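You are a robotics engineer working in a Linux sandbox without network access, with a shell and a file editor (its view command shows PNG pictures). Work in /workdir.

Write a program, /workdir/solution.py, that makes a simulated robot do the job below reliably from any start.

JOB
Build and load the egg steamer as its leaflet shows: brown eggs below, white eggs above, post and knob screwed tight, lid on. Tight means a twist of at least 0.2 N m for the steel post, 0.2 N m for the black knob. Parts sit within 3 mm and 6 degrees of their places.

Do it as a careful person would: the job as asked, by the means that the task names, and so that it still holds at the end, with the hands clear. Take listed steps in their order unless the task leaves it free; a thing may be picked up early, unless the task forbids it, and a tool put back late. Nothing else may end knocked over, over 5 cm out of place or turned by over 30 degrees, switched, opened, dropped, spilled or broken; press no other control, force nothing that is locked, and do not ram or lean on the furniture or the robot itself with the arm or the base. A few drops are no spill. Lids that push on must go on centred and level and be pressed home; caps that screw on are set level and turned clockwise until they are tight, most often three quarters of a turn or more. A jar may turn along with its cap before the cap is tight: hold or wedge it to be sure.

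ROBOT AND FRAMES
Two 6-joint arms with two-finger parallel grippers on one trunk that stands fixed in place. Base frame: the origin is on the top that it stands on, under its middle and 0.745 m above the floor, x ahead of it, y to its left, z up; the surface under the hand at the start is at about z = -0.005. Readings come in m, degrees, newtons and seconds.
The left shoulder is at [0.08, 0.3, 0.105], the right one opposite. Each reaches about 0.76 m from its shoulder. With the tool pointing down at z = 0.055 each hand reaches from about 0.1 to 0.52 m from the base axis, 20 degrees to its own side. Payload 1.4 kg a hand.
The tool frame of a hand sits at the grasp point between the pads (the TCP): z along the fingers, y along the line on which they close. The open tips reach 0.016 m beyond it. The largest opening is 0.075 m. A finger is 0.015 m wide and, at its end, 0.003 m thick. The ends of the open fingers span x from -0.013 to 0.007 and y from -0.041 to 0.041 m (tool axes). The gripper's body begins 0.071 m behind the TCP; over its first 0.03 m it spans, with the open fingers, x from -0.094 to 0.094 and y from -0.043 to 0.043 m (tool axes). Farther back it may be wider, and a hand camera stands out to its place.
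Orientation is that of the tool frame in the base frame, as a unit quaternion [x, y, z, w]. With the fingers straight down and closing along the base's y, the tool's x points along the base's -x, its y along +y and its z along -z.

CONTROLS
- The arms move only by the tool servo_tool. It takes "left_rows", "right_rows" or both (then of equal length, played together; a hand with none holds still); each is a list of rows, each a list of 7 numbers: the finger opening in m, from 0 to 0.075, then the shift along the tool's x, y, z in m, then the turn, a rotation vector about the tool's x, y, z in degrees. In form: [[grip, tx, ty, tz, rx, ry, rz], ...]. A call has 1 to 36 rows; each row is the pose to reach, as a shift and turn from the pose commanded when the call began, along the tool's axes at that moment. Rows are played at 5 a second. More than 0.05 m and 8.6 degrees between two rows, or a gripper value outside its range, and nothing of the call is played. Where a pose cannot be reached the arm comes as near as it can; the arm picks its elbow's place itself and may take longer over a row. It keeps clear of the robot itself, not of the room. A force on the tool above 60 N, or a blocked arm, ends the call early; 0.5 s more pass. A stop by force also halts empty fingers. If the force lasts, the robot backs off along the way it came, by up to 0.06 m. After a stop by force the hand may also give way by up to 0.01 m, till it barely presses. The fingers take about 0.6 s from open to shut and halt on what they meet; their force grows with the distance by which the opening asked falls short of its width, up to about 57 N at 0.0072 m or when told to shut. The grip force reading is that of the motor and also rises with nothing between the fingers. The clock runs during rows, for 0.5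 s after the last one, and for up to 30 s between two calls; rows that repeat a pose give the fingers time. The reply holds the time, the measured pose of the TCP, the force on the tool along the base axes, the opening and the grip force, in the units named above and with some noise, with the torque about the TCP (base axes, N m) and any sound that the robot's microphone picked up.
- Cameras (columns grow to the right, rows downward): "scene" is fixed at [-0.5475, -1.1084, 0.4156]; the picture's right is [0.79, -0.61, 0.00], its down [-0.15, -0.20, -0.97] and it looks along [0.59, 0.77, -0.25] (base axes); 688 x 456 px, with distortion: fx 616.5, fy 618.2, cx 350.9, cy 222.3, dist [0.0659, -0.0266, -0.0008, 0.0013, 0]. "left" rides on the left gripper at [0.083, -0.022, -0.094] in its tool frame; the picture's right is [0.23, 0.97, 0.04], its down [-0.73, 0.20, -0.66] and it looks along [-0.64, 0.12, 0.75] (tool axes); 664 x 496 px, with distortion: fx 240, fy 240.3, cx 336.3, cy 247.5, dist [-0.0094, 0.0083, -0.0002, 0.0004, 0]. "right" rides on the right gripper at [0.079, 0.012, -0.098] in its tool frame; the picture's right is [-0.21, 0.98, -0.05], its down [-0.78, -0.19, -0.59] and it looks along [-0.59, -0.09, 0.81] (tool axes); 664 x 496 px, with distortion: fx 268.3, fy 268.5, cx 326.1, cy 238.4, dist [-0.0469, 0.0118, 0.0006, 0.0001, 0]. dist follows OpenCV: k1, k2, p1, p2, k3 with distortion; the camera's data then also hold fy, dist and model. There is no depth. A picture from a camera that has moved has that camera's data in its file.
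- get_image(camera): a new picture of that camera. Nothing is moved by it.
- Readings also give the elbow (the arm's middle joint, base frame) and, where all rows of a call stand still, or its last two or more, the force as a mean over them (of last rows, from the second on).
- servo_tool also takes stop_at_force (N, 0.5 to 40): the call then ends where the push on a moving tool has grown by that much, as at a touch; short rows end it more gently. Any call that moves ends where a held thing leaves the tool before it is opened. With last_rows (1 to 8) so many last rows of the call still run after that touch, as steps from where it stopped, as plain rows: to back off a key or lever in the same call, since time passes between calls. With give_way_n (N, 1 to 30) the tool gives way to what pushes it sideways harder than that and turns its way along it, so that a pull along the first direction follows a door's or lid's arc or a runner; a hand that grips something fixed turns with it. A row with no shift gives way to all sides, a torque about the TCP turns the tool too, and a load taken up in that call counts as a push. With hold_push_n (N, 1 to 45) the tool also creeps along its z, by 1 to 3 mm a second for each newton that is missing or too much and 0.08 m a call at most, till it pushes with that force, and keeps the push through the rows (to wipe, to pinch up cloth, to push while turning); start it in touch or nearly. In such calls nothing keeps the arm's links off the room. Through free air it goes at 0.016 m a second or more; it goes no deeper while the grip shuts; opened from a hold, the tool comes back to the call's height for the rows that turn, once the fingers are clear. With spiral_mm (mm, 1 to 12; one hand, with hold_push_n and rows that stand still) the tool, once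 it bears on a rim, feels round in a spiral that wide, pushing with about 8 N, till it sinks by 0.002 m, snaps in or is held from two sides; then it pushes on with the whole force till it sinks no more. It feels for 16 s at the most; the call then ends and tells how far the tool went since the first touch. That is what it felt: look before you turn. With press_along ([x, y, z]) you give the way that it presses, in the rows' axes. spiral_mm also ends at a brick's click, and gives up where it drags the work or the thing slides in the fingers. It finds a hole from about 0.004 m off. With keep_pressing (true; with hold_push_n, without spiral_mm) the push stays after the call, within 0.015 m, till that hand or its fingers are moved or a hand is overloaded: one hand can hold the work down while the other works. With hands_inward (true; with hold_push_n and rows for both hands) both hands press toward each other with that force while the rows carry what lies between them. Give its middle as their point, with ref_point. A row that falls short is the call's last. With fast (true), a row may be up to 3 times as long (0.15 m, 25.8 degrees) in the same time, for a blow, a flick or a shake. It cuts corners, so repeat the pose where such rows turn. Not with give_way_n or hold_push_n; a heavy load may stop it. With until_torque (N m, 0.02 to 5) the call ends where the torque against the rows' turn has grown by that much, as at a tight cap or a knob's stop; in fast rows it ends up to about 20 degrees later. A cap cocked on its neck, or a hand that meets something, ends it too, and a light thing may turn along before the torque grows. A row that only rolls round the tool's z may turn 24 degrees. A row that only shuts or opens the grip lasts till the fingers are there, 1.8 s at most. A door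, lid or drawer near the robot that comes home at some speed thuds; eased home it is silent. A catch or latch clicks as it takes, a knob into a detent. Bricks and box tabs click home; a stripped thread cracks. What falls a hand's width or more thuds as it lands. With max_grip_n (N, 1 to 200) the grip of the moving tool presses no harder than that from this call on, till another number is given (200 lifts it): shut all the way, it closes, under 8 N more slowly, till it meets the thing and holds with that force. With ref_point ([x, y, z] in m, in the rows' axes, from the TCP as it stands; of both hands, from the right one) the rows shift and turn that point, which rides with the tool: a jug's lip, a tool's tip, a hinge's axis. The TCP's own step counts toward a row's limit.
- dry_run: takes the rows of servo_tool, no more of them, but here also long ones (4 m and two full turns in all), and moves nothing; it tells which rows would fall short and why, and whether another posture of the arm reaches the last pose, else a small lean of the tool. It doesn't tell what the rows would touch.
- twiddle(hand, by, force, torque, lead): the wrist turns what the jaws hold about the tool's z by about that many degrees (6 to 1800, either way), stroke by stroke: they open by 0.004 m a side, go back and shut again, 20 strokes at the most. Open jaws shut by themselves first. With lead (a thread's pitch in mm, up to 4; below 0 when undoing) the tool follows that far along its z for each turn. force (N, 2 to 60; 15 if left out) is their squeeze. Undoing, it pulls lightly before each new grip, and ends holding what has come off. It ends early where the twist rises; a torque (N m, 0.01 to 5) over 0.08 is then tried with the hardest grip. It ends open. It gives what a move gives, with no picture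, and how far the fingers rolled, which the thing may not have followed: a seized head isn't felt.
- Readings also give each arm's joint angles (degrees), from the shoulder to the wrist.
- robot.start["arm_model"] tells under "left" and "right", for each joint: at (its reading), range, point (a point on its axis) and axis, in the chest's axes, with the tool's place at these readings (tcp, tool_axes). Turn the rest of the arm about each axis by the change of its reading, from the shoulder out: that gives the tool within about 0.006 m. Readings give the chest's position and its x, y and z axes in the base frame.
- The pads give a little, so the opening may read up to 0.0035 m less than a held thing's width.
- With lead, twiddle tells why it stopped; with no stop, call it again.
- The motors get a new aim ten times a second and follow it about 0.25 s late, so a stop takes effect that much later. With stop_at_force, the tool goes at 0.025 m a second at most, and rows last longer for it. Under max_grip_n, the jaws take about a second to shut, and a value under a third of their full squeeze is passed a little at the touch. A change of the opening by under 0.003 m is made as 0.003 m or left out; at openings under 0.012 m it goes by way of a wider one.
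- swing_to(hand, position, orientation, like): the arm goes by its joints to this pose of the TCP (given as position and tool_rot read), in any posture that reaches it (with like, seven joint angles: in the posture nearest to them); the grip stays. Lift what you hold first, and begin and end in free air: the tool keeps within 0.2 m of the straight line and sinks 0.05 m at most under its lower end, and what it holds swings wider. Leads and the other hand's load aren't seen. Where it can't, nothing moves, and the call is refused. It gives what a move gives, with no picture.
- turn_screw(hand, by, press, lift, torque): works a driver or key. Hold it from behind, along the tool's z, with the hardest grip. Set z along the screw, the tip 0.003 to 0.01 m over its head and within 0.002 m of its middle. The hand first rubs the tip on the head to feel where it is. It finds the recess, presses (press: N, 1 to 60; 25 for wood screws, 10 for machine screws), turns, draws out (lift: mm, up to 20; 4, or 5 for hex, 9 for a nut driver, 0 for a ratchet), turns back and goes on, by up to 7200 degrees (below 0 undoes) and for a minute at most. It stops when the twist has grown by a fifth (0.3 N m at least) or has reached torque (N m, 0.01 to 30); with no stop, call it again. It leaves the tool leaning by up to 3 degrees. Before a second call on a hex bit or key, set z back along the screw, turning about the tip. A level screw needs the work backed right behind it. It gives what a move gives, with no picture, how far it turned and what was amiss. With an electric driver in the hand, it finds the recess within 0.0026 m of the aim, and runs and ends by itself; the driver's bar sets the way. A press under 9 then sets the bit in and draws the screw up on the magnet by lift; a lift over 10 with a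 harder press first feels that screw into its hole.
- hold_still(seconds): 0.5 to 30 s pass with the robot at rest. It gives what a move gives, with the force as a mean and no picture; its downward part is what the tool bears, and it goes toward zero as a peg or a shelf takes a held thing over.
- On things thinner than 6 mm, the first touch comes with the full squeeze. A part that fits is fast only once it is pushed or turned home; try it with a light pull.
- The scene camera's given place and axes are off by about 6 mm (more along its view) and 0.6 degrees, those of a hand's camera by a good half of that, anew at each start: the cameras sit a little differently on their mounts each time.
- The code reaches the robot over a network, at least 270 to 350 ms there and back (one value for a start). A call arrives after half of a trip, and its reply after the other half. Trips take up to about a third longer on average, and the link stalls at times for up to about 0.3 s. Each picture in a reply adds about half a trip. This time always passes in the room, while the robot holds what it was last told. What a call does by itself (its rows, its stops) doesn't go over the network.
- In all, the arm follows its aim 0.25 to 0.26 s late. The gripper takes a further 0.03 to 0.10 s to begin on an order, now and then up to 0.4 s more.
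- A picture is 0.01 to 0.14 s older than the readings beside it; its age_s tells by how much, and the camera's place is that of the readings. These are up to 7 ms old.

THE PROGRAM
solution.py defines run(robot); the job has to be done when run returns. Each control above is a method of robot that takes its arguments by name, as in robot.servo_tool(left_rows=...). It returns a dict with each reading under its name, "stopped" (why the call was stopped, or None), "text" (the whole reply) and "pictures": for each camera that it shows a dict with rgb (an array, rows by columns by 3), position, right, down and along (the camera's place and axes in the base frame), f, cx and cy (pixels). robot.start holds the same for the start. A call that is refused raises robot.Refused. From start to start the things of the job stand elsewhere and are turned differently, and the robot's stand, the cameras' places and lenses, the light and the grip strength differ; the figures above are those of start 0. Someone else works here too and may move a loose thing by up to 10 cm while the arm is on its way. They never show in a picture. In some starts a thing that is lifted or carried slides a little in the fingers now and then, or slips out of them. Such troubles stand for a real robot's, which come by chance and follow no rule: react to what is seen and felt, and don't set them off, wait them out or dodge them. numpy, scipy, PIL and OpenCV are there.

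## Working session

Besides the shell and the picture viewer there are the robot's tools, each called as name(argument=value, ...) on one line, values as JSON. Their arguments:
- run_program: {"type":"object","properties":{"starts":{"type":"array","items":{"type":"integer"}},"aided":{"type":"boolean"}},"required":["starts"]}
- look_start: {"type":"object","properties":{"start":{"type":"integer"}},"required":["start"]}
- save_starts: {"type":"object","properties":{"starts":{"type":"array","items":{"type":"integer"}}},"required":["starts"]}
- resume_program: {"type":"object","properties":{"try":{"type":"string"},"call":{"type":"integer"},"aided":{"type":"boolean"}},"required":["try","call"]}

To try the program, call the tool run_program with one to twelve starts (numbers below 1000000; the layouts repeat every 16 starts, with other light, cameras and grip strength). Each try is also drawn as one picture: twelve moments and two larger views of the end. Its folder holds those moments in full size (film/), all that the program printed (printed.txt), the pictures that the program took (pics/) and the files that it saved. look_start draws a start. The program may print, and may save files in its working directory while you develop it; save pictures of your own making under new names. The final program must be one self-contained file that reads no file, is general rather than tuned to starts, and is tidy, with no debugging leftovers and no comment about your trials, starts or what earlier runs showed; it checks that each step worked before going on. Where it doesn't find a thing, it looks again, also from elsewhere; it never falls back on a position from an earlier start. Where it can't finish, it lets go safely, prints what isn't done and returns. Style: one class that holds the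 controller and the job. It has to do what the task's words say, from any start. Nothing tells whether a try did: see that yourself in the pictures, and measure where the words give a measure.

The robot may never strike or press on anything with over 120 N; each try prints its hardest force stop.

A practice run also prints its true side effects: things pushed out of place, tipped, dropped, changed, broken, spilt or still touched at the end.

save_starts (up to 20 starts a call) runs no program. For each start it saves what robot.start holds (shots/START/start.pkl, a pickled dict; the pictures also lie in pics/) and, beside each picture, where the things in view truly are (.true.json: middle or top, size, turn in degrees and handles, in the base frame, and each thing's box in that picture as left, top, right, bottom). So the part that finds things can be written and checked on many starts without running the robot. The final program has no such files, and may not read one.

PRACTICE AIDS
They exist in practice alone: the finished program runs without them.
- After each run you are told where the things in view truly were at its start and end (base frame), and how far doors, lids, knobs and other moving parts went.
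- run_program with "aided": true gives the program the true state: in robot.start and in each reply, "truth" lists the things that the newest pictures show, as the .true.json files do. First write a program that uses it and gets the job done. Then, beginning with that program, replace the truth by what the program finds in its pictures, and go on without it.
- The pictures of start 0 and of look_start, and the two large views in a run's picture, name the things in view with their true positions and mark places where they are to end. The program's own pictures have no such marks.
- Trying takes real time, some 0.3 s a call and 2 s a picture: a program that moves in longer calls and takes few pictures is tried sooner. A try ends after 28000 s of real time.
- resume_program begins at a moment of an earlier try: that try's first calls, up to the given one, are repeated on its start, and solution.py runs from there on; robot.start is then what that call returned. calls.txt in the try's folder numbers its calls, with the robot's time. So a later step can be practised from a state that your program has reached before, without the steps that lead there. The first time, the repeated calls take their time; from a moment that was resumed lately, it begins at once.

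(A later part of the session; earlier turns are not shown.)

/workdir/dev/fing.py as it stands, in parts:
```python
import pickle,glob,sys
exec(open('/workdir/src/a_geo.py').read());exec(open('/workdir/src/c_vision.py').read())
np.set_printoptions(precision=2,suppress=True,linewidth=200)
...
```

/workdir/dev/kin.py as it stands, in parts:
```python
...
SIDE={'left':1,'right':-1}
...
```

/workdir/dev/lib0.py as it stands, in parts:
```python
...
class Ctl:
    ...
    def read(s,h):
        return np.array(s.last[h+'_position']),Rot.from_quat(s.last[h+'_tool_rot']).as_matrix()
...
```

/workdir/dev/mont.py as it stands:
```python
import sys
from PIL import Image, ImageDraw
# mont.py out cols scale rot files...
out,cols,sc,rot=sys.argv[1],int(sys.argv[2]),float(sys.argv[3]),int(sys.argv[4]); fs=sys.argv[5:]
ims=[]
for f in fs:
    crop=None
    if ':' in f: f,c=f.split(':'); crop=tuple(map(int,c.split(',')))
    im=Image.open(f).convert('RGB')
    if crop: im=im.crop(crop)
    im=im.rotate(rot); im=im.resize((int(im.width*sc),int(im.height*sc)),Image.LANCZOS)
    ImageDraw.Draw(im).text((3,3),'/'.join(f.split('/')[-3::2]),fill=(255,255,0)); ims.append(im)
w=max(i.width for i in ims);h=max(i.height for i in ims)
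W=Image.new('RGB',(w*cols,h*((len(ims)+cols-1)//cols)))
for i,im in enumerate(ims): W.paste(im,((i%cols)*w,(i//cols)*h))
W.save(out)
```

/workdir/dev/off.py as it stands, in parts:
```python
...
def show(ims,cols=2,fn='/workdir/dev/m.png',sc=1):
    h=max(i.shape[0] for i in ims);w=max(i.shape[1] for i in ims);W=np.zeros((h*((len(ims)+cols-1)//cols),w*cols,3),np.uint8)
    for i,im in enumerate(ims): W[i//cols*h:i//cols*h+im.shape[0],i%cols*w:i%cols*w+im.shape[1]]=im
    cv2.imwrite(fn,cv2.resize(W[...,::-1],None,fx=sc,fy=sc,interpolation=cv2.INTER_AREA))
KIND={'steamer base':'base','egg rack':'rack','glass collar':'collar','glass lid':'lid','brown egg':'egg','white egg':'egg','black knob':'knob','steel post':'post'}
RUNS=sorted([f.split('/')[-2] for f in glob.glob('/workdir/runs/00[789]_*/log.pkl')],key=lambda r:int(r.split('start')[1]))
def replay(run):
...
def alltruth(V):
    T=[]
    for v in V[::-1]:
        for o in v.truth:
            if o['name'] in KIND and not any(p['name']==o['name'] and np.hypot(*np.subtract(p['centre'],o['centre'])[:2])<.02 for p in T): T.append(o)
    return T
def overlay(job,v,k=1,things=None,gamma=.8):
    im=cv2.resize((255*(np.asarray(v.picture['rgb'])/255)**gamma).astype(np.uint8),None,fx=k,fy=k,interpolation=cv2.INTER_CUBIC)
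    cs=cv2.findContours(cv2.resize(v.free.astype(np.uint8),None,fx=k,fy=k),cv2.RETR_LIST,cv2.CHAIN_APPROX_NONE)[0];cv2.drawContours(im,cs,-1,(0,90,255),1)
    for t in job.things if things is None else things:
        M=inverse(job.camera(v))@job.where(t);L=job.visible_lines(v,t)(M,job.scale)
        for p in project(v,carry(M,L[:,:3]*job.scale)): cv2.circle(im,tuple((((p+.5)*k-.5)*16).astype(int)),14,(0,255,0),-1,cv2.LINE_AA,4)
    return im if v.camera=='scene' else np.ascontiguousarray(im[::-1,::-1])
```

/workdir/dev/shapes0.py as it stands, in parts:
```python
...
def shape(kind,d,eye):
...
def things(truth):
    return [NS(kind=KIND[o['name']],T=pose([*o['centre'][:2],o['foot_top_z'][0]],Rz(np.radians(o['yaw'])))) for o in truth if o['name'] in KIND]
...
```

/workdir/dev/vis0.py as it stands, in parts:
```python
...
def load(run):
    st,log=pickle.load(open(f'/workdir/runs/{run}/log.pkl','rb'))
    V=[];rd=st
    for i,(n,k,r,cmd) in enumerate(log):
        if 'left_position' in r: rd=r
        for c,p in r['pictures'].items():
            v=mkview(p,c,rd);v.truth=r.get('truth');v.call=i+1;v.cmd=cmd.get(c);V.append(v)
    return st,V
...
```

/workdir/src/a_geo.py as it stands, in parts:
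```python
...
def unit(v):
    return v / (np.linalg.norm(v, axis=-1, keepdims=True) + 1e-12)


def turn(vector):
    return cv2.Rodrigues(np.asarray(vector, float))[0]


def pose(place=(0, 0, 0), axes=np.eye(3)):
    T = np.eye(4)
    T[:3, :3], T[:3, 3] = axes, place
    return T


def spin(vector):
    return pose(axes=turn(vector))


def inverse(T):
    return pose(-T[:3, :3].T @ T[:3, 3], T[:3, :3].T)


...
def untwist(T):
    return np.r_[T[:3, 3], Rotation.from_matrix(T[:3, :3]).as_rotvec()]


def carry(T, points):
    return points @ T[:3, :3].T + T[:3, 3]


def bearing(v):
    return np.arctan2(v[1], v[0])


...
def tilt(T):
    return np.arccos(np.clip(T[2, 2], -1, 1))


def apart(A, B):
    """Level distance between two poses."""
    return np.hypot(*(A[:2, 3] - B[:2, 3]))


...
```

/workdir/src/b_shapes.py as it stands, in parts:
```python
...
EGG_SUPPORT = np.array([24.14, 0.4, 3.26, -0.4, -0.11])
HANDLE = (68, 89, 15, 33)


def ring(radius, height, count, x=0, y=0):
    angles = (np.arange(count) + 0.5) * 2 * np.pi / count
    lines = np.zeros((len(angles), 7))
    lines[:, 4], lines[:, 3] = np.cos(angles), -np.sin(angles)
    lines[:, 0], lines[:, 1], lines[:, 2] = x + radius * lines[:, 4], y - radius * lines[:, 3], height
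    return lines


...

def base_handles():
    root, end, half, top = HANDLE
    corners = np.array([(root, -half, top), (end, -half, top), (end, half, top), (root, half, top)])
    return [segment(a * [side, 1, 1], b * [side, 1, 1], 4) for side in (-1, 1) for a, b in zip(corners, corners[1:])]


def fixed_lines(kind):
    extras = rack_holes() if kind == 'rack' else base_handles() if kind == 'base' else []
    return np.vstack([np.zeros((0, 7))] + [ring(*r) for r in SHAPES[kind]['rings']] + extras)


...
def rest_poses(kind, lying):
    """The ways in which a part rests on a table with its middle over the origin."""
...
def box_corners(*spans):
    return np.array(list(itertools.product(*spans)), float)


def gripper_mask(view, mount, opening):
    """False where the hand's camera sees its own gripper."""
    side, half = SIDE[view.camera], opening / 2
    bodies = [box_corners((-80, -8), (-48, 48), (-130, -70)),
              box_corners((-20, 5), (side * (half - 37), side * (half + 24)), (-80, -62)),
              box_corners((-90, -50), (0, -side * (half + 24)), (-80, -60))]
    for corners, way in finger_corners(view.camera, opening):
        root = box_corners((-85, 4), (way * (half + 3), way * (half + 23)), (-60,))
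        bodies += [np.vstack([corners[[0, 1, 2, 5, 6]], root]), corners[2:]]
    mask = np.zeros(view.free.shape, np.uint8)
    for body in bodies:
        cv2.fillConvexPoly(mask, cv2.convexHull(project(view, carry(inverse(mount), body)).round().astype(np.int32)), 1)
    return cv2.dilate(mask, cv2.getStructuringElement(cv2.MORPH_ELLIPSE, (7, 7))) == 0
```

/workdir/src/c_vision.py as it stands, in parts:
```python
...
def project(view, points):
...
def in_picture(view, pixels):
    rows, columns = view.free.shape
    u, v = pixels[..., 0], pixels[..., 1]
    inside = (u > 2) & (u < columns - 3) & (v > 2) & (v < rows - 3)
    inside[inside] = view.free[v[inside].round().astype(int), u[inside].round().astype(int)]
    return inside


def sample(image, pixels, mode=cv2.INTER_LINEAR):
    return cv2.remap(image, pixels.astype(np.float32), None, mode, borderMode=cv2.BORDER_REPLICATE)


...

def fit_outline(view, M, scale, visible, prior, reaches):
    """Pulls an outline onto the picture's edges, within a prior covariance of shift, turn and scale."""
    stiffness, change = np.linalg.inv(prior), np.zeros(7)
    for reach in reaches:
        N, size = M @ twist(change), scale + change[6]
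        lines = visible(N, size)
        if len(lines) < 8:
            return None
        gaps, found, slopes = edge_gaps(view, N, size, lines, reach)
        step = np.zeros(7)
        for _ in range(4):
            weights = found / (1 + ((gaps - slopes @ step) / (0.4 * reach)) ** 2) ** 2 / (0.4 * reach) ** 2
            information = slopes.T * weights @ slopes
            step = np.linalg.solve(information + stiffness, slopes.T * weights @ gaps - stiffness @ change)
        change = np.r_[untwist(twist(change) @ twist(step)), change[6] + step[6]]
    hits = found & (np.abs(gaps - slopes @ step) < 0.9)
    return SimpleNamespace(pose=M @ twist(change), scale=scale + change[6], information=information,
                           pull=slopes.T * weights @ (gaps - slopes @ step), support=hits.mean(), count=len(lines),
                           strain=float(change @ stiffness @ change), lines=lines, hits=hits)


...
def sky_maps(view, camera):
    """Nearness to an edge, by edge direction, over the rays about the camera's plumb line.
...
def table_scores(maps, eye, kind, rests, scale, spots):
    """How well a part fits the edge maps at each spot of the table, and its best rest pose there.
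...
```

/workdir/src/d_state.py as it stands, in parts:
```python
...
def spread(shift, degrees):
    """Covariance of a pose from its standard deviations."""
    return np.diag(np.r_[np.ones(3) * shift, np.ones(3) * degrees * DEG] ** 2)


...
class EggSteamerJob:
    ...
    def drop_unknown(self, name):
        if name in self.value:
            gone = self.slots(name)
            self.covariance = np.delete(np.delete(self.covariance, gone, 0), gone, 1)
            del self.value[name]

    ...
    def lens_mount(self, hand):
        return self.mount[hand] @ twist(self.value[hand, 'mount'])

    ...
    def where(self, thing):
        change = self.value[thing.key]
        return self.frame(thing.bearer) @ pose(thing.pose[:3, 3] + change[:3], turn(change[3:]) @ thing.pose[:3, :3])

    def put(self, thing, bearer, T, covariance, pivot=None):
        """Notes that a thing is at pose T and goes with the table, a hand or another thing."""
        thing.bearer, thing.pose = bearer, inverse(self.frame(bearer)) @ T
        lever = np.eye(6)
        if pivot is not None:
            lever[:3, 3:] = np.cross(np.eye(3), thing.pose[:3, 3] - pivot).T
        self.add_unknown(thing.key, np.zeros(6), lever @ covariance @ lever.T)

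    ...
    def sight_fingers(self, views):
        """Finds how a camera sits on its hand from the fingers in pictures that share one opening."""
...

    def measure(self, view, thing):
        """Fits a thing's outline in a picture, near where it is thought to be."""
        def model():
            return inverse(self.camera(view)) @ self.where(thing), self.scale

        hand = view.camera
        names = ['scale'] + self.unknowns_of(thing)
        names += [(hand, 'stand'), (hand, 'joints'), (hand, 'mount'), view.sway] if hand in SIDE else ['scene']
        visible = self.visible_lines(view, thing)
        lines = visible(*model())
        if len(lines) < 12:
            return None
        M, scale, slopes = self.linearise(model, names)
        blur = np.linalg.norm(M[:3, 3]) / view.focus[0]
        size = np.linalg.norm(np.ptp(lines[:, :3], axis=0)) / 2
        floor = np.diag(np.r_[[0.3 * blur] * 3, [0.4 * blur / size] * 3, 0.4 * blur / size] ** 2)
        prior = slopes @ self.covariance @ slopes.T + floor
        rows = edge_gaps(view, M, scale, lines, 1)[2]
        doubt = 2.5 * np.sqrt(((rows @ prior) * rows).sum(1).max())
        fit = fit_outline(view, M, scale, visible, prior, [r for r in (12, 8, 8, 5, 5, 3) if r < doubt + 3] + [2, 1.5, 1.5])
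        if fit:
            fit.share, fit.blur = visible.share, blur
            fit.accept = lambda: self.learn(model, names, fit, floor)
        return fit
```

```bash
cd /workdir/src && python3 - <<'E'
s=open('c_vision.py').read()
s=s.replace("def fit_outline(view, M, scale, visible, prior, reaches):","def fit_outline(view, M, scale, visible, prior, reaches, start=None):")
s=s.replace("    stiffness, change = np.linalg.inv(prior), np.zeros(7)\n","    stiffness = np.linalg.inv(prior)\n    change = np.zeros(7) if start is None else np.r_[untwist(inverse(M) @ start), 0]\n")
s+='''

def grid_about(x_span, y_span, step=3.0):
    return np.stack(np.meshgrid(np.arange(*x_span, step), np.arange(*y_span, step), indexing='ij'), -1)


TABLE_GRID = grid_about((-150, 760), (-750, 750))


def peaks(scores, count):
    tops = np.argwhere((scores >= cv2.dilate(scores, np.ones((11, 11), np.uint8))) & (scores > 0))
    return [tuple(top) for top in tops[np.argsort(-scores[tuple(tops.T)])[:count]]]


def colours_at(view, points):
    """Colours at those points of the camera's frame that the picture shows."""
    pixels = project(view, points)
    return sample(view.colour, pixels[None])[0][in_picture(view, pixels)]


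def redness(colours):
    return (colours[..., 0] - colours[..., 1]) / (colours[..., 0] + colours[..., 1] + 15)
'''
open('c_vision.py','w').write(s)
s=open('d_state.py').read()
s=s.replace("def measure(self, view, thing):","def measure(self, view, thing, start=None):")
s=s.replace("""        fit = fit_outline(view, M, scale, visible, prior, [r for r in (12, 8, 8, 5, 5, 3) if r < doubt + 3] + [2, 1.5, 1.5])
""","""        reaches = [r for r in (12, 8, 8, 5, 5, 3, 3) if r < (doubt + 3 if start is None else 6)] + [2, 1.5, 1.5]
        fit = fit_outline(view, M, scale, visible, prior, reaches, start)
""")
open('d_state.py','w').write(s)
E
cat > e_find.py <<'E'

    # ------------------------------------------------------------ finding the parts

    def new_thing(self, name, T, covariance):
        thing = SimpleNamespace(name=name, kind=name.split()[-1], key=next(self.serial))
        self.put(thing, 'table', T, covariance)
        return thing

    def find_base(self, views):
        """Finds the red base with the arms' errors still unknown, and learns most of them from it."""
        guesses = []
        for view in views:
            camera = self.camera(view)
            maps, sizes = sky_maps(view, camera), np.arange(0.86, 1.25, 0.035)
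            scores = np.array([table_scores(maps, camera[:3, 3] - Z * self.table, 'base', [pose()], size, TABLE_GRID)[0]
                               for size in sizes])
            for cell in peaks(scores.max(0), 2):
                M = inverse(camera) @ pose((*TABLE_GRID[cell], self.table))
                M[:3, 3] /= sizes[scores[:, cell[0], cell[1]].argmax()]
                wall = redness(colours_at(view, carry(M, ring(66, 28, 36)[:, :3])))
                handles = redness(sample(view.colour, project(view, carry(M, ring(79, HANDLE[3], 180)[None, :, :3])))[0])
                heading = np.angle(np.clip(handles - 0.15, 0, 0.1) @ np.exp(2j * np.arange(1, 360, 2) * DEG)) / 2
                if (wall > 0.2).sum() > 5:
                    guesses.append((scores.max(0)[cell], view, M @ spin(Z * heading)))
        base = None
        for score, view, M in sorted(guesses, key=lambda guess: -guess[0]):
            M[:3, 3] *= self.scale
            T = self.camera(view) @ M
            thing = base or self.new_thing('steamer base', pose((*T[:2, 3], self.table), turn(Z * bearing(T[:, 0]))),
                                           spread((30, 30, 0.05), (0.02, 0.02, 10)))
            fit = self.measure(view, thing, pose(M[:3, 3], (inverse(self.camera(view)) @ self.where(thing))[:3, :3]))
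            fit and note('base', view.camera, score, fit.support, fit.share, fit.strain)
            if fit and fit.support > 0.6 and fit.share > 0.5 and fit.strain < 30:
                fit.accept()
                base = thing
            elif base is None:
                self.drop_unknown(thing.key)
        if base:
            self.things.append(base)
        return base

    def score_table(self, views, kind, lying, spots):
        """Sums over the pictures how well a part fits at each spot; also gives its likeliest pose at a cell."""
        rests, total, layers = rest_poses(kind, lying), np.zeros(spots.shape[:2], np.float32), []
        for view in views:
            eye = view.mapped_from[:3, 3] - Z * self.table
            scores, choice = table_scores(view.maps, eye, kind, rests, self.scale, spots)
            scores *= np.minimum(1, 350 ** 2 / (((spots - eye[:2]) ** 2).sum(-1) + eye[2] ** 2))
            total += scores
            layers.append((scores, choice, eye))

        def pose_at(cell):
            _, choice, eye = max(layers, key=lambda layer: layer[0][cell])
            rest = spin(Z * bearing(spots[cell] - eye[:2])) @ rests[choice[cell]]
            return pose(np.r_[spots[cell], self.table] + rest[:3, 3] * self.scale, rest[:3, :3])

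        return cv2.GaussianBlur(total, (0, 0), 0.8), pose_at

    def map_edges(self, views):
        for view in views:
            view.mapped_from = self.camera(view)
            view.maps = sky_maps(view, view.mapped_from)
E
cd ../dev && cat >> off.py <<'E'
VERB=[1]
def note(*a):
    if VERB[0]: print(*['%.2f'%x if isinstance(x,(float,np.floating)) else x for x in a])
def prep(run):
    job,V=replay(run);V=list(V);T=alltruth(V);job.S=[v for v in V if v.camera=='scene'];V=[v for v in V if v.camera!='scene']
    for h in SIDE:
        for w in(75,0): job.sight_fingers([v for v in V if v.camera==h and abs(v.opening-w)<1])
    for v in V: v.free=gripper_mask(v,job.lens_mount(v.camera),v.opening)
    return job,V,T
E
cat > t2.py <<'E'
from off import *
ims=[]
for run in sys.argv[1:]:
    job,V,T=prep(run)
    b=job.find_base(V);print(job.where(b)[:3,3],job.scale,[job.value[h,'joints']/DEG for h in SIDE],[o for o in T if o['name']=='steamer base'])
    job.map_edges(V)
    for kind,ly in(('egg',0),('rack',0),('collar',0),('lid',0),('knob',0),('post',1)):
        t=time.time();s,pa=job.score_table(V,kind,ly,TABLE_GRID)
        o=[]
        for c in peaks(s,8 if kind=='egg' else 4):
            d=min([(np.linalg.norm(TABLE_GRID[c]-np.multiply(o['centre'][:2],1000)),KIND[o['name']]) for o in T])
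            o.append('%.2f:%s'%(s[c],'%s%d'%(d[1],d[0]) if d[0]<60 else TABLE_GRID[c]))
        print(kind,'%.1fs'%(time.time()-t),*o)
    ims+=[overlay(job,v) for v in V[:8]]
show(ims,4,sc=.7)
E
export OMP_NUM_THREADS=1 OPENBLAS_NUM_THREADS=1; time python3 t2.py 007_start0 009_start12
```

```text
base left 0.33 0.76 1.00 2.23
base left 0.33 0.76 1.00 0.03
base left 0.30 0.76 1.00 1.10
base right 0.27 0.76 1.00 2.77
base right 0.26 0.78 0.96 1.38
base left 0.22 0.68 0.65 1.19
base right 0.19 0.77 0.71 5.76
[ 265.47 -113.86   -5.71] 1.0124937015150852 [array([-0.27, -0.65, -0.35,  0.85, -2.71,  2.22]), array([ 0.26, -0.26, -0.68, -1.2 ,  0.23, -0.41])] [{'name': 'steamer base', 'centre': [0.257, -0.12, 0.024], 'size': [0.179, 0.133, 0.057], 'yaw': -97.0, 'tilt': 0, 'foot_top_z': [-0.005, 0.053]}]
egg 0.3s 1.85:egg8 1.21:egg9 1.12:egg7 1.12:egg12 0.95:egg11 0.93:egg13 0.67:[ 570. -324.] 0.58:rack44
rack 3.2s 0.69:rack13 0.19:rack3 0.09:[ 363. -723.] 0.07:lid15
collar 0.4s 0.52:collar11 0.21:collar9 0.19:lid13 0.02:[ 606. -354.]
lid 0.4s 0.83:lid13 0.26:base13 0.09:[ 612. -306.] 0.09:collar14
knob 0.3s 1.09:knob10 0.69:base13 0.35:[264. -33.] 0.33:egg58
post 5.8s 0.93:post9 0.56:[267.  39.] 0.51:[276. -24.] 0.45:[336. -90.]
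base left 0.38 0.68 1.00 0.50
base left 0.34 0.76 1.00 10.22
base left 0.34 0.78 1.00 2.04
base right 0.24 0.68 0.98 2.13
base left 0.21 0.62 0.62 4.06
base left 0.21 0.62 0.62 1.87
[ 202.84 -357.87   -3.95] 0.9989235663094301 [array([ 0.54, -1.14,  0.18,  1.1 ,  0.76,  3.56]), array([-0.07, -0.3 , -0.28, -1.26,  2.03,  0.76])] [{'name': 'steamer base', 'centre': [0.196, -0.355, 0.026], 'size': [0.177, 0.132, 0.057], 'yaw': -108.0, 'tilt': 0, 'foot_top_z': [-0.003, 0.054]}]
egg 0.4s 1.97:egg3 1.95:egg5 1.41:egg5 1.22:egg2 0.93:egg4 0.65:[ 552. -435.] 0.49:rack41 0.47:egg5
rack 3.4s 1.14:rack7 0.48:rack6 0.10:collar5 0.07:[0. 9.]
collar 0.5s 0.89:collar4 0.13:lid6 0.06:[ 342. -639.] 0.05:[ 663. -297.]
lid 0.5s 0.68:lid6 0.37:collar7 0.10:base7 0.05:[ 600. -423.]
knob 0.4s 0.64:knob5 0.50:rack10 0.37:[ 234. -285.] 0.33:rack41
post 5.9s 0.74:post5 0.57:rack14 0.50:[231. -63.] 0.49:rack26
real	0m41.503s
user	0m41.122s
sys	0m1.191s
```

View /workdir/dev/m.png

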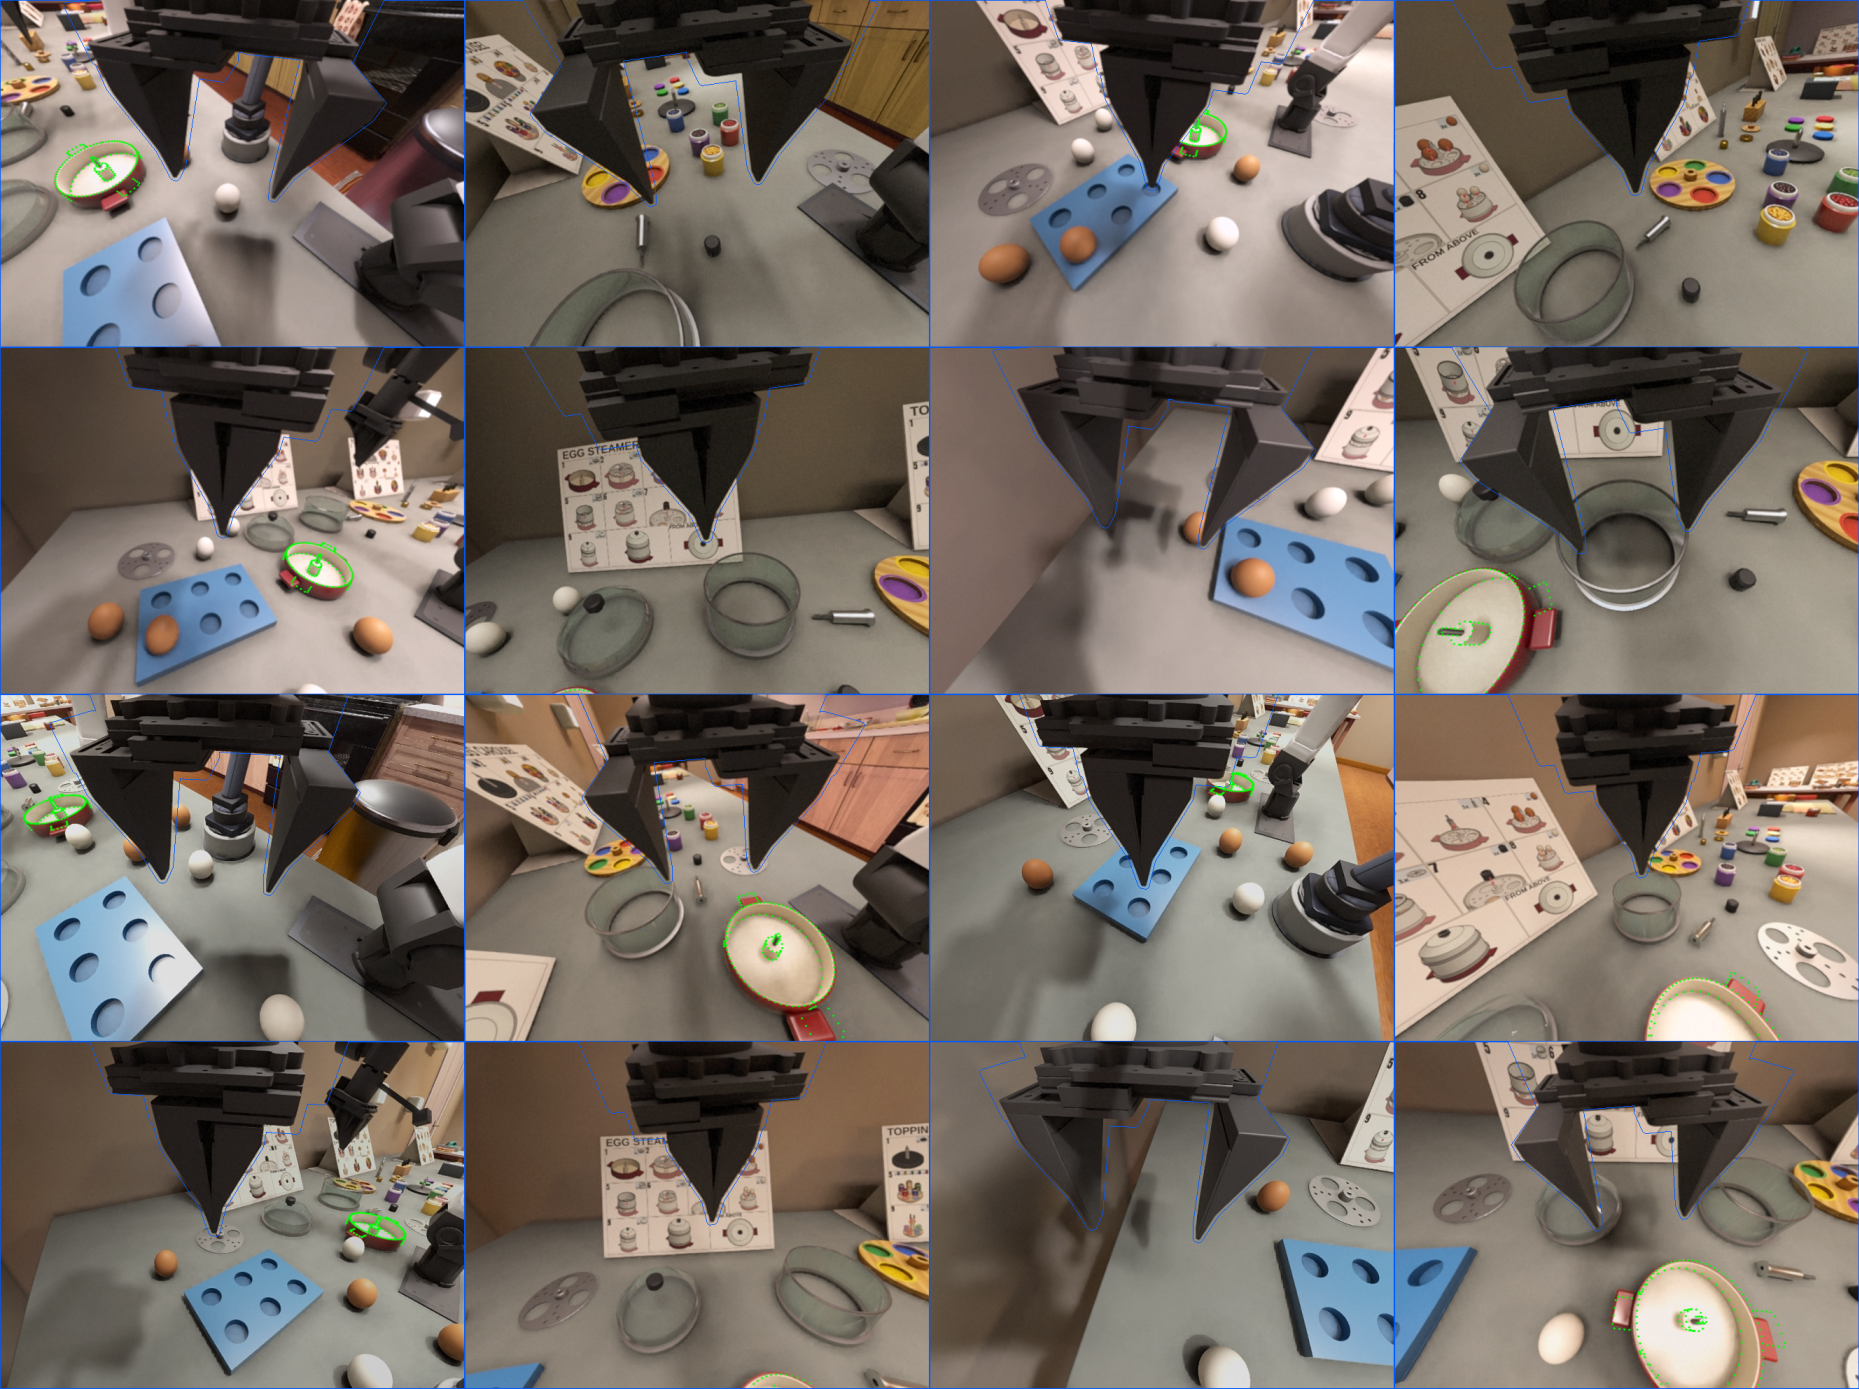

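```bash
cd /workdir/src && python3 - <<'E'
import re
s=open('b_shapes.py').read()
a=s.index('def base_handles');b=s.index('def fixed_lines')
s=s[:a]+s[b:]
s=s.replace("HANDLE = (68, 89, 15, 33)\n","").replace(" else base_handles() if kind == 'base'","")
s=s.replace("""    bodies = [box_corners((-80, -8), (-48, 48), (-130, -70)),
              box_corners((-20, 5), (side * (half - 37), side * (half + 24)), (-80, -62)),
              box_corners((-90, -50), (0, -side * (half + 24)), (-80, -60))]
""","""    bodies = [box_corners((-70, -16), (-40, 40), (-150, -70)), box_corners((-70, -2), (-42, 42), (-92, -68)),
              box_corners((-20, 5), (side * (half - 37), side * (half + 24)), (-76, -62)),
              box_corners((-90, -68), (0, -side * (half + 24)), (-76, -62))]
""").replace("root = box_corners((-85, 4), (way * (half + 3), way * (half + 23)), (-60,))","root = box_corners((-80, 4), (way * (half + 4), way * (half + 24)), (-64,))")
open('b_shapes.py','w').write(s)
s=open('e_find.py').read()
a=s.index("                handles = ");b=s.index("                if (wall")
s=s[:a]+s[b:]
s=s.replace("M @ spin(Z * heading)","M")
s=s.replace("""pose((*T[:2, 3], self.table), turn(Z * bearing(T[:, 0]))),
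                                           spread((30, 30, 0.05), (0.02, 0.02, 10)))""","""pose((*T[:2, 3], self.table)), spread((30, 30, 0.05), 0.02))""")
s=s.replace("            fit and note('base', view.camera, score, fit.support, fit.share, fit.strain)\n","")
s+='''
    def follow(self, views, thing):
        """Measures a thing in those pictures that show it well, the nearest first."""
        fits, place = [], self.where(thing)[:3, 3]
        for view in sorted(views, key=lambda v: np.linalg.norm(self.camera(v)[:3, 3] - place)):
            fit = self.measure(view, thing) if np.linalg.norm(self.camera(view)[:3, 3] - place) < 650 else None
            if fit and fit.share > 0.35:
                fit.view, fit.good = view, fit.support > SUPPORT[thing.kind] and fit.strain < 25
                fit.light, fit.red = shade_of(view, fit, thing.kind)
                if fit.good:
                    fit.accept()
                fits.append(fit)
        return fits
'''
open('e_find.py','w').write(s)
s=open('c_vision.py').read()
s+='''

def shade_of(view, fit, kind):
    """A small part's brightness and redness against its surroundings."""
    height, radius = {'egg': (0, 24), 'knob': (12, 13), 'post': (30, 8), 'lid': (71, 10)}.get(kind, (5, 50))
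    middle = carry(fit.pose, Z * height * fit.scale)
    right = unit(np.cross(middle, Y))
    disc = ring(radius * fit.scale, 0, 24)[:, :2] @ [right, np.cross(unit(middle), right)]
    inside = colours_at(view, middle + np.vstack([0.25 * disc, 0.5 * disc]))
    outside = colours_at(view, middle + np.vstack([1.6 * disc, 2.2 * disc]))
    if not len(inside) or not len(outside):
        return 1.0, 0.0
    return float(np.median(inside.mean(1)) + 3) / float(np.median(outside.mean(1)) + 3), float(np.median(redness(inside)))


SUPPORT = {'base': 0.6, 'rack': 0.5, 'post': 0.5, 'knob': 0.5, 'collar': 0.45, 'lid': 0.4, 'egg': 0.65}


def resting_spread(kind, lying, shift=4):
    if kind == 'egg':
        return spread((shift, shift, 4), (15, 15, 15) if lying else (8, 8, 0.1))
    return spread((shift, shift, 0.3 if lying else 0.05), (0.5, 0.5, 6) if lying else (0.03, 0.03, 6 * (kind == 'rack')))
'''
open('c_vision.py','w').write(s)
E
cd ../dev && cat > t3.py <<'E'
from off import *
for run in sys.argv[1:]:
    job,V,T=prep(run);out=[]
    b=job.find_base(V);tb=[o for o in T if o['name']=='steamer base']
    if not tb: continue
    print(run,job.scale,tb[0]['size'][0]/.179)
    for kinds in([('egg',0),('rack',0),('collar',0)],[('egg',0),('egg',1),('rack',0),('lid',0),('knob',0),('post',1)]):
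      job.map_edges(V)
      for kind,ly in kinds:
        s,pa=job.score_table(V,kind,ly,TABLE_GRID)
        for c in peaks(s,8 if kind=='egg' else 4):
            if any(apart(pa(c),job.where(t))<(35 if t.kind=='egg' else 60) for t in job.things): continue
            keep=({k:v.copy() for k,v in job.value.items()},job.covariance.copy())
            th=job.new_thing(kind,pa(c),resting_spread(kind,ly));F=job.follow(V,th)
            off=job.where(b)[:2,3]-np.multiply(tb[0]['centre'][:2],1000)
            d,o=min([(np.linalg.norm(TABLE_GRID[c]-off-np.multiply(o['centre'][:2],1000)),o) for o in T if KIND[o['name']]==kind]+[(999,None)],key=lambda a:a[0])
            ok=d<20
            print('T' if ok else 'F',o['name'] if ok else kind,ly,'%.2f'%s[c],TABLE_GRID[c],'d%.0f'%d,'tilt %.0f/%s z%.1f'%(tilt(job.where(th))/DEG,o and o['tilt'],job.where(th)[2,3]-job.table) if kind=='egg' else '',*['| %.2f %.1f %.0f b%.1f L%.1f R%.2f'%(f.support,f.share,f.strain,f.blur,f.light,f.red) for f in F[:4]])
            if ok and any(f.good for f in F): job.things.append(th);th.lying=ly;th.truth=o
            else: job.value,job.covariance=keep
    pickle.dump((job.value,job.covariance,job.things),open(f'/tmp/{run}.pkl','wb'))
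    print('FOUND',len(job.things),len(T))
E
export OMP_NUM_THREADS=1 OPENBLAS_NUM_THREADS=1; time (ls ../runs | grep '^00[789]' | xargs -P2 -I{} sh -c 'python3 t3.py {} > /tmp/{}.txt 2>&1'); cat /tmp/007_start8.txt; grep FOUND /tmp/00*.txt
```

```text
007_start8 1.0079530910913108 1.011173184357542
T brown egg 0 1.59 [69. 78.] d3 tilt 5/0 z27.3 | 1.00 1.0 1 b1.0 L0.9 R0.24 | 0.92 1.0 0 b1.1 L0.9 R0.26 | 0.92 1.0 2 b1.5 L1.0 R0.21 | 0.83 1.0 0 b1.5 L1.0 R0.20
T white egg 0 1.18 [444.  33.] d5 tilt 2/0 z26.4 | 0.83 1.0 0 b1.4 L1.4 R0.04 | 0.75 1.0 2 b1.5 L1.5 R0.03 | 0.78 1.0 3 b1.5 L1.5 R0.03 | 0.50 0.4 0 b1.5 L1.1 R0.04
T white egg 0 0.85 [117. 192.] d1 tilt 4/0 z27.7 | 1.00 0.7 1 b0.8 L1.6 R-0.01 | 0.94 1.0 2 b0.9 L1.1 R0.06 | 0.81 1.0 0 b1.8 L1.8 R0.01 | 0.81 1.0 0 b1.8 L1.8 R0.01
F egg 0 0.83 [ 549. -297.] d341 tilt 17/85 z27.8 | 0.56 1.0 1 b1.5 L1.0 R0.00 | 0.64 0.6 0 b1.6 L1.1 R0.01 | 0.86 1.0 5 b1.7 L1.0 R0.00 | 0.67 1.0 5 b1.9 L1.0 R0.00
T white egg 0 0.78 [333. -33.] d11 tilt 8/85 z24.6 | 0.62 0.7 2 b1.2 L2.4 R-0.02 | 0.86 0.6 3 b1.3 L2.2 R0.03 | 0.56 1.0 2 b1.3 L2.0 R0.00 | 0.05 0.6 0 b1.2 L1.7 R-0.02
T brown egg 0 0.73 [273. 303.] d8 tilt 3/0 z25.3 | 1.00 1.0 1 b0.8 L1.2 R0.24 | 1.00 0.4 0 b0.9 L1.3 R0.22 | 0.56 1.0 2 b2.2 L0.8 R0.23 | 0.64 1.0 1 b2.3 L1.0 R0.23
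T brown egg 0 0.65 [249. 399.] d9 tilt 15/85 z22.7 | 0.50 1.0 4 b0.9 L1.4 R0.21 | 0.72 1.0 4 b0.9 L1.4 R0.29 | 0.54 0.7 0 b0.9 L1.5 R0.22 | 0.72 1.0 5 b2.5 L1.1 R0.22
F egg 0 0.52 [441. 138.] d104 tilt 0/0 z27.4 | 0.64 0.4 1 b1.2 L1.1 R0.03 | 0.47 1.0 1 b1.3 L1.1 R0.03 | 0.31 1.0 0 b1.4 L1.0 R0.04 | 0.50 1.0 2 b1.4 L1.0 R0.04
T egg rack 0 0.91 [489. 156.] d3  | 0.77 1.0 2 b1.5 L0.9 R0.04 | 0.73 1.0 4 b1.5 L0.9 R0.04 | 0.68 1.0 4 b1.6 L0.9 R0.04 | 0.48 1.0 2 b2.2 L0.6 R0.02
T egg rack 0 0.84 [ 201. -339.] d3  | 0.93 1.0 1 b1.0 L1.6 R-0.02 | 1.00 0.4 2 b1.1 L1.5 R-0.02 | 0.95 1.0 4 b1.1 L1.7 R-0.02 | 0.87 0.9 3 b2.1 L0.9 R0.03
F rack 0 0.06 [ 402. -114.] d285  | 0.29 0.8 1 b1.3 L1.0 R-0.03 | 0.30 1.0 2 b1.4 L0.9 R-0.02 | 0.23 1.0 2 b1.5 L1.0 R-0.02 | 0.17 1.0 1 b1.5 L0.9 R-0.02
F rack 0 0.06 [ 321. -735.] d416  | 0.32 1.0 2 b2.1 L1.1 R0.06
T glass collar 0 0.96 [ 399. -114.] d1  | 0.72 0.7 1 b1.3 L1.0 R-0.03 | 0.63 1.0 2 b1.4 L1.0 R-0.02 | 0.59 1.0 2 b1.5 L1.0 R-0.02 | 0.60 0.9 1 b1.5 L0.9 R-0.02
F collar 0 0.09 [ 360. -336.] d226  | 0.48 0.4 1 b1.0 L1.0 R-0.03 | 0.40 0.7 2 b1.1 L0.9 R-0.02 | 0.32 0.9 1 b1.2 L0.9 R-0.03 | 0.34 1.0 4 b1.3 L0.9 R-0.03
F collar 0 0.04 [ 294. -690.] d585  | 0.21 1.0 5 b1.9 L1.1 R0.13
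F egg 0 0.89 [ 543. -294.] d337 tilt 9/85 z29.9 | 0.56 1.0 0 b1.5 L1.0 R0.00 | 0.68 0.6 2 b1.5 L1.0 R0.01 | 0.67 1.0 1 b1.7 L1.1 R0.00 | 0.64 1.0 1 b1.9 L1.0 R0.00
F egg 1 0.93 [ 552. -297.] d344 tilt 89/85 z22.9 | 0.56 1.0 1 b1.6 L1.2 R0.00 | 0.78 0.8 1 b1.6 L1.1 R0.01 | 0.83 1.0 1 b1.7 L1.1 R0.00 | 0.61 1.0 4 b1.9 L1.0 R0.00
F egg 1 0.72 [309.  54.] d85 tilt 90/85 z20.7 | 0.47 1.0 2 b1.0 L0.8 R-0.21 | 0.50 0.6 1 b1.2 L0.9 R-0.25 | 0.45 0.9 2 b1.2 L0.9 R-0.25 | 0.44 1.0 1 b1.2 L0.9 R-0.25
F egg 1 0.71 [ 396. -363.] d343 tilt 88/85 z22.7 | 0.25 0.4 0 b1.0 L0.9 R-0.02 | 0.74 0.8 1 b1.2 L0.3 R0.03 | 0.19 1.0 1 b1.2 L0.4 R0.01 | 0.28 1.0 2 b1.3 L0.4 R-0.00
F rack 0 0.07 [ 318. -732.] d412  | 0.31 1.0 2 b2.1 L1.1 R0.06
F rack 0 0.07 [ 297. -687.] d363  | 0.23 1.0 0 b1.9 L1.2 R0.11
T glass lid 0 0.81 [ 357. -336.] d3  | 0.79 0.4 3 b1.0 L0.6 R0.02 | 0.74 0.8 1 b1.1 L0.3 R0.04 | 0.63 0.8 2 b1.2 L0.4 R0.02 | 0.69 1.0 5 b1.3 L0.4 R0.02
F lid 0 0.09 [ 570. -273.] d223  | 0.20 1.0 1 b1.7 L0.6 R0.02 | 0.35 0.4 1 b1.7 L1.0 R0.00 | 0.36 0.9 1 b1.8 L0.8 R0.01 | 0.28 1.0 1 b2.0 L0.8 R0.02
F knob 0 0.38 [144. -81.] d403  | 0.43 1.0 1 b1.1 L0.8 R0.32 | 0.26 0.6 0 b1.1 L0.2 R0.37 | 0.33 0.9 0 b1.2 L0.8 R0.29 | 0.37 1.0 0 b1.4 L0.3 R0.22
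T black knob 0 0.37 [  81. -477.] d3  | 0.92 0.7 1 b1.4 L0.3 R0.01
T steel post 1 1.02 [ 249. -474.] d6  | 0.54 1.0 0 b1.1 L0.8 R0.04 | 0.57 1.0 1 b1.2 L0.9 R0.05 | 0.73 1.0 0 b1.2 L0.9 R0.04 | 0.61 1.0 1 b1.3 L0.8 R0.05
F post 1 0.53 [237.  57.] d537  | 0.29 1.0 0 b1.0 L1.3 R-0.07 | 0.43 0.6 1 b1.0 L1.1 R-0.21 | 0.12 0.4 1 b1.1 L1.0 R0.00 | 0.25 1.0 3 b1.1 L1.1 R-0.19
F post 1 0.50 [294.  36.] d518  | 0.21 1.0 0 b1.1 L1.1 R-0.20 | 0.16 1.0 0 b1.4 L0.6 R-0.19 | 0.20 0.6 0 b1.3 L1.0 R-0.25 | 0.21 1.0 1 b1.3 L1.1 R-0.24
F post 1 0.44 [336.  60.] d547  | 0.35 0.7 2 b1.1 L1.1 R-0.22 | 0.23 0.9 1 b1.3 L1.1 R-0.27 | 0.19 0.8 0 b1.2 L1.0 R-0.26 | 0.24 1.0 0 b1.3 L1.0 R-0.26
FOUND 13 13
/tmp/007_start0.txt:FOUND 14 14
/tmp/007_start14.txt:FOUND 13 13
/tmp/007_start19.txt:FOUND 13 13
/tmp/007_start8.txt:FOUND 13 13
/tmp/009_start1.txt:FOUND 13 13
/tmp/009_start11.txt:FOUND 12 13
/tmp/009_start12.txt:FOUND 13 13
/tmp/009_start13.txt:FOUND 13 13
/tmp/009_start2.txt:FOUND 12 13
/tmp/009_start3.txt:FOUND 12 13
/tmp/009_start31.txt:FOUND 13 13
/tmp/009_start4.txt:FOUND 13 13
/tmp/009_start5.txt:FOUND 13 13
/tmp/009_start6.txt:FOUND 11 13
/tmp/009_start7.txt:FOUND 13 13
real	4m9.735s
user	7m46.037s
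sys	0m8.692s
```

```bash
cd /tmp; tail -3 008_start9.txt; for r in 009_start11 009_start2 009_start3 009_start6; do echo $r; grep '^T' $r.txt | cut -c1-62; done; grep -h _start 00*.txt | head -20; cd /workdir/dev; cat > t1.py <<'E'
from off import *
for run in '009_start11 009_start2 009_start3 009_start6'.split():
    st,log=pickle.load(open(f'/workdir/runs/{run}/log.pkl','rb'))
    T=alltruth([SimpleNamespace(truth=r.get('truth') or []) for _,_,r,_ in log if r['pictures']])
    th=pickle.load(open(f'/tmp/{run}.pkl','rb'))[2]
    print(run,[o for o in T if o['name']!='steamer base' and not any(getattr(t,'truth',0)==o for t in th)])
E
python3 t1.py
```

```text
  File "<string>", line 252, in find_base
  File "<string>", line 107, in camera
KeyError: 3
009_start11
T white egg 0 1.05 [495. 384.] d4 tilt 2/0 z26.2 | 0.85 0.6 0 
T brown egg 0 0.85 [375. 639.] d7 tilt 15/0 z31.1 | 0.70 0.8 4
T brown egg 0 0.80 [144. 240.] d2 tilt 2/0 z26.2 | 1.00 1.0 2 
T white egg 0 0.67 [192. 339.] d2 tilt 1/0 z27.4 | 1.00 1.0 2 
T brown egg 0 0.65 [156. 618.] d4 tilt 2/0 z29.2 | 0.92 1.0 1 
T egg rack 0 1.66 [285. -12.] d2  | 0.96 1.0 1 b1.4 L1.6 R0.00
T egg rack 0 0.48 [543. 525.] d2  | 0.78 0.6 1 b1.7 L0.8 R0.05
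T glass collar 0 1.05 [444.  -9.] d2  | 0.56 0.4 3 b1.7 L0.8 R
T glass lid 0 0.76 [477. 183.] d1  | 0.67 0.9 2 b1.6 L0.4 R0.0
T black knob 0 2.11 [ 273. -147.] d2  | 0.91 1.0 0 b1.2 L0.7 R
T steel post 1 1.16 [102.  24.] d6  | 0.71 1.0 1 b1.2 L0.8 R0.
009_start2
T white egg 0 1.20 [321. 387.] d6 tilt 1/0 z31.6 | 1.00 1.0 1 
T brown egg 0 0.96 [423. 468.] d4 tilt 3/0 z24.6 | 0.92 1.0 2 
T white egg 0 0.93 [246. 537.] d3 tilt 3/0 z24.8 | 0.72 1.0 1 
T brown egg 0 0.87 [135. 195.] d2 tilt 1/0 z25.6 | 1.00 0.5 1 
T brown egg 0 0.63 [195. 309.] d4 tilt 4/0 z24.6 | 1.00 0.7 1 
T egg rack 0 1.36 [150. -81.] d2  | 0.94 1.0 2 b1.1 L2.1 R-0.0
T egg rack 0 1.29 [447. 321.] d4  | 0.92 1.0 1 b1.3 L1.1 R0.06
T glass collar 0 0.83 [ 468. -195.] d10  | 0.62 0.5 2 b1.4 L1.
T glass lid 0 0.77 [462. 132.] d2  | 0.65 1.0 2 b1.6 L0.4 R0.0
T black knob 0 1.83 [90.  6.] d5  | 0.89 1.0 1 b1.3 L0.3 R0.05
T steel post 1 0.74 [ 234. -240.] d7  | 0.53 1.0 0 b0.9 L1.2 R
009_start3
T brown egg 0 1.55 [336.  81.] d1 tilt 3/0 z31.4 | 0.93 0.8 1 
T white egg 0 1.46 [267.  87.] d2 tilt 3/0 z31.6 | 0.94 1.0 1 
T white egg 0 1.32 [186. 147.] d2 tilt 2/0 z25.2 | 0.94 1.0 1 
T brown egg 0 1.08 [309. 309.] d7 tilt 1/0 z25.6 | 1.00 1.0 1 
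T brown egg 0 1.06 [462. 225.] d13 tilt 3/0 z25.9 | 1.00 0.4 1
T egg rack 0 0.76 [468.  69.] d6  | 0.92 0.7 3 b1.3 L1.1 R0.04
T egg rack 0 0.71 [ 240. -306.] d1  | 0.95 1.0 1 b0.9 L2.3 R-0
T glass collar 0 0.96 [ 447. -333.] d2  | 0.59 0.8 6 b1.3 L1.0
T white egg 1 0.76 [ 129. -255.] d2 tilt 90/43 z20.7 | 0.64 1.
T glass lid 0 0.84 [ 435. -111.] d4  | 0.66 0.5 1 b1.4 L0.4 R0
T black knob 0 1.62 [ 192. -162.] d0  | 0.94 1.0 0 b1.0 L0.8 R
T steel post 1 0.94 [ 252. -456.] d8  | 0.71 1.0 0 b1.1 L0.8 R
009_start6
T brown egg 0 1.35 [393. 249.] d7 tilt 3/0 z25.7 | 1.00 0.7 1 
T white egg 0 1.25 [  90. -114.] d5 tilt 2/0 z26.3 | 1.00 1.0 
T white egg 0 1.18 [318. 231.] d4 tilt 2/0 z26.4 | 0.78 0.8 0 
T brown egg 0 1.16 [63. 93.] d3 tilt 4/0 z25.6 | 0.97 1.0 0 b1
T brown egg 0 1.15 [318. 327.] d8 tilt 1/0 z26.6 | 1.00 1.0 1 
T egg rack 0 1.33 [393. 144.] d4  | 0.95 0.7 4 b1.2 L1.4 R0.04
T egg rack 0 1.13 [ 249. -390.] d0  | 0.97 1.0 1 b1.0 L1.7 R0.
T glass collar 0 0.86 [ 447. -216.] d5  | 0.68 0.4 0 b1.2 L1.0
T glass lid 0 0.77 [426. -51.] d4  | 0.48 0.4 1 b1.3 L1.0 R0.0
T black knob 0 2.03 [ 387. -366.] d6  | 0.91 1.0 2 b1.1 L0.3 R
007_start0 1.0134812902201997 1.0
007_start14 1.117567104886144 1.106145251396648
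007_start19 1.0147491113673097 1.011173184357542
007_start8 1.0079530910913108 1.011173184357542
009_start1 1.1256911452396234 1.111731843575419
009_start11 1.1148156534171092 1.11731843575419
009_start12 1.004674484172992 0.9888268156424581
009_start13 1.0021531810560547 0.994413407821229
009_start2 1.0150633253338717 1.011173184357542
009_start3 0.9978457776075264 1.011173184357542
009_start31 1.0434073107941768 1.0558659217877095
009_start4 1.0765629550885498 1.0837988826815643
009_start5 1.0365654706961562 1.0335195530726258
009_start6 1.0424903097180376 1.0502793296089385
009_start7 0.9884425501297386 0.9776536312849162
009_start11 [{'name': 'white egg', 'centre': [0.105, 0.468, 0.023], 'size': [0.046, 0.047, 0.06], 'yaw': 48.0, 'tilt': 0, 'foot_top_z': [-0.007, 0.053]}]
009_start2 [{'name': 'white egg', 'centre': [0.109, 0.432, 0.027], 'size': [0.042, 0.042, 0.054], 'yaw': 13.0, 'tilt': 0, 'foot_top_z': [0.0, 0.054]}]
009_start3 [{'name': 'white egg', 'centre': [0.139, -0.258, 0.018], 'size': [0.042, 0.042, 0.054], 'yaw': -177.0, 'tilt': 43, 'foot_top_z': [-0.018, 0.055]}]
009_start6 [{'name': 'white egg', 'centre': [0.165, 0.309, 0.023], 'size': [0.043, 0.044, 0.056], 'yaw': -166.0, 'tilt': 0, 'foot_top_z': [-0.005, 0.051]}, {'name': 'steel post', 'centre': [0.624, -0.291, 0.005], 'size': [0.024, 0.024, 0.08], 'yaw': 143.0, 'tilt': 93, 'foot_top_z': [-0.009, 0.019]}]
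```

```bash
cd /workdir && python3 dev/mont.py dev/m.png 4 0.7 180 $(ls runs/009_start6/pics/*left.png runs/009_start6/pics/*right.png | tail -14) runs/009_start6/pics/000_scene.png shots/22/pics/*scene.png; python3 - <<'E'
import json,glob
for s in(6,22):
    T={}
    for f in glob.glob(f'/workdir/shots/{s}/pics/*.true.json'):
        d=json.load(open(f))
        for o in (d if isinstance(d,list) else d.get('things',[])):
            if 'post' in o['name'] or 'leaf' in o['name']: T[o['name']]=o
    print(s,T)
E
```

```text
6 {'steel post': {'name': 'steel post', 'centre': [0.624, -0.291, 0.005], 'size': [0.024, 0.024, 0.08], 'yaw': 143.0, 'tilt': 93, 'foot_top_z': [-0.009, 0.019]}}
22 {'steel post': {'name': 'steel post', 'centre': [0.624, -0.291, 0.005], 'size': [0.024, 0.024, 0.08], 'yaw': 143.0, 'tilt': 93, 'foot_top_z': [-0.009, 0.019]}}
```

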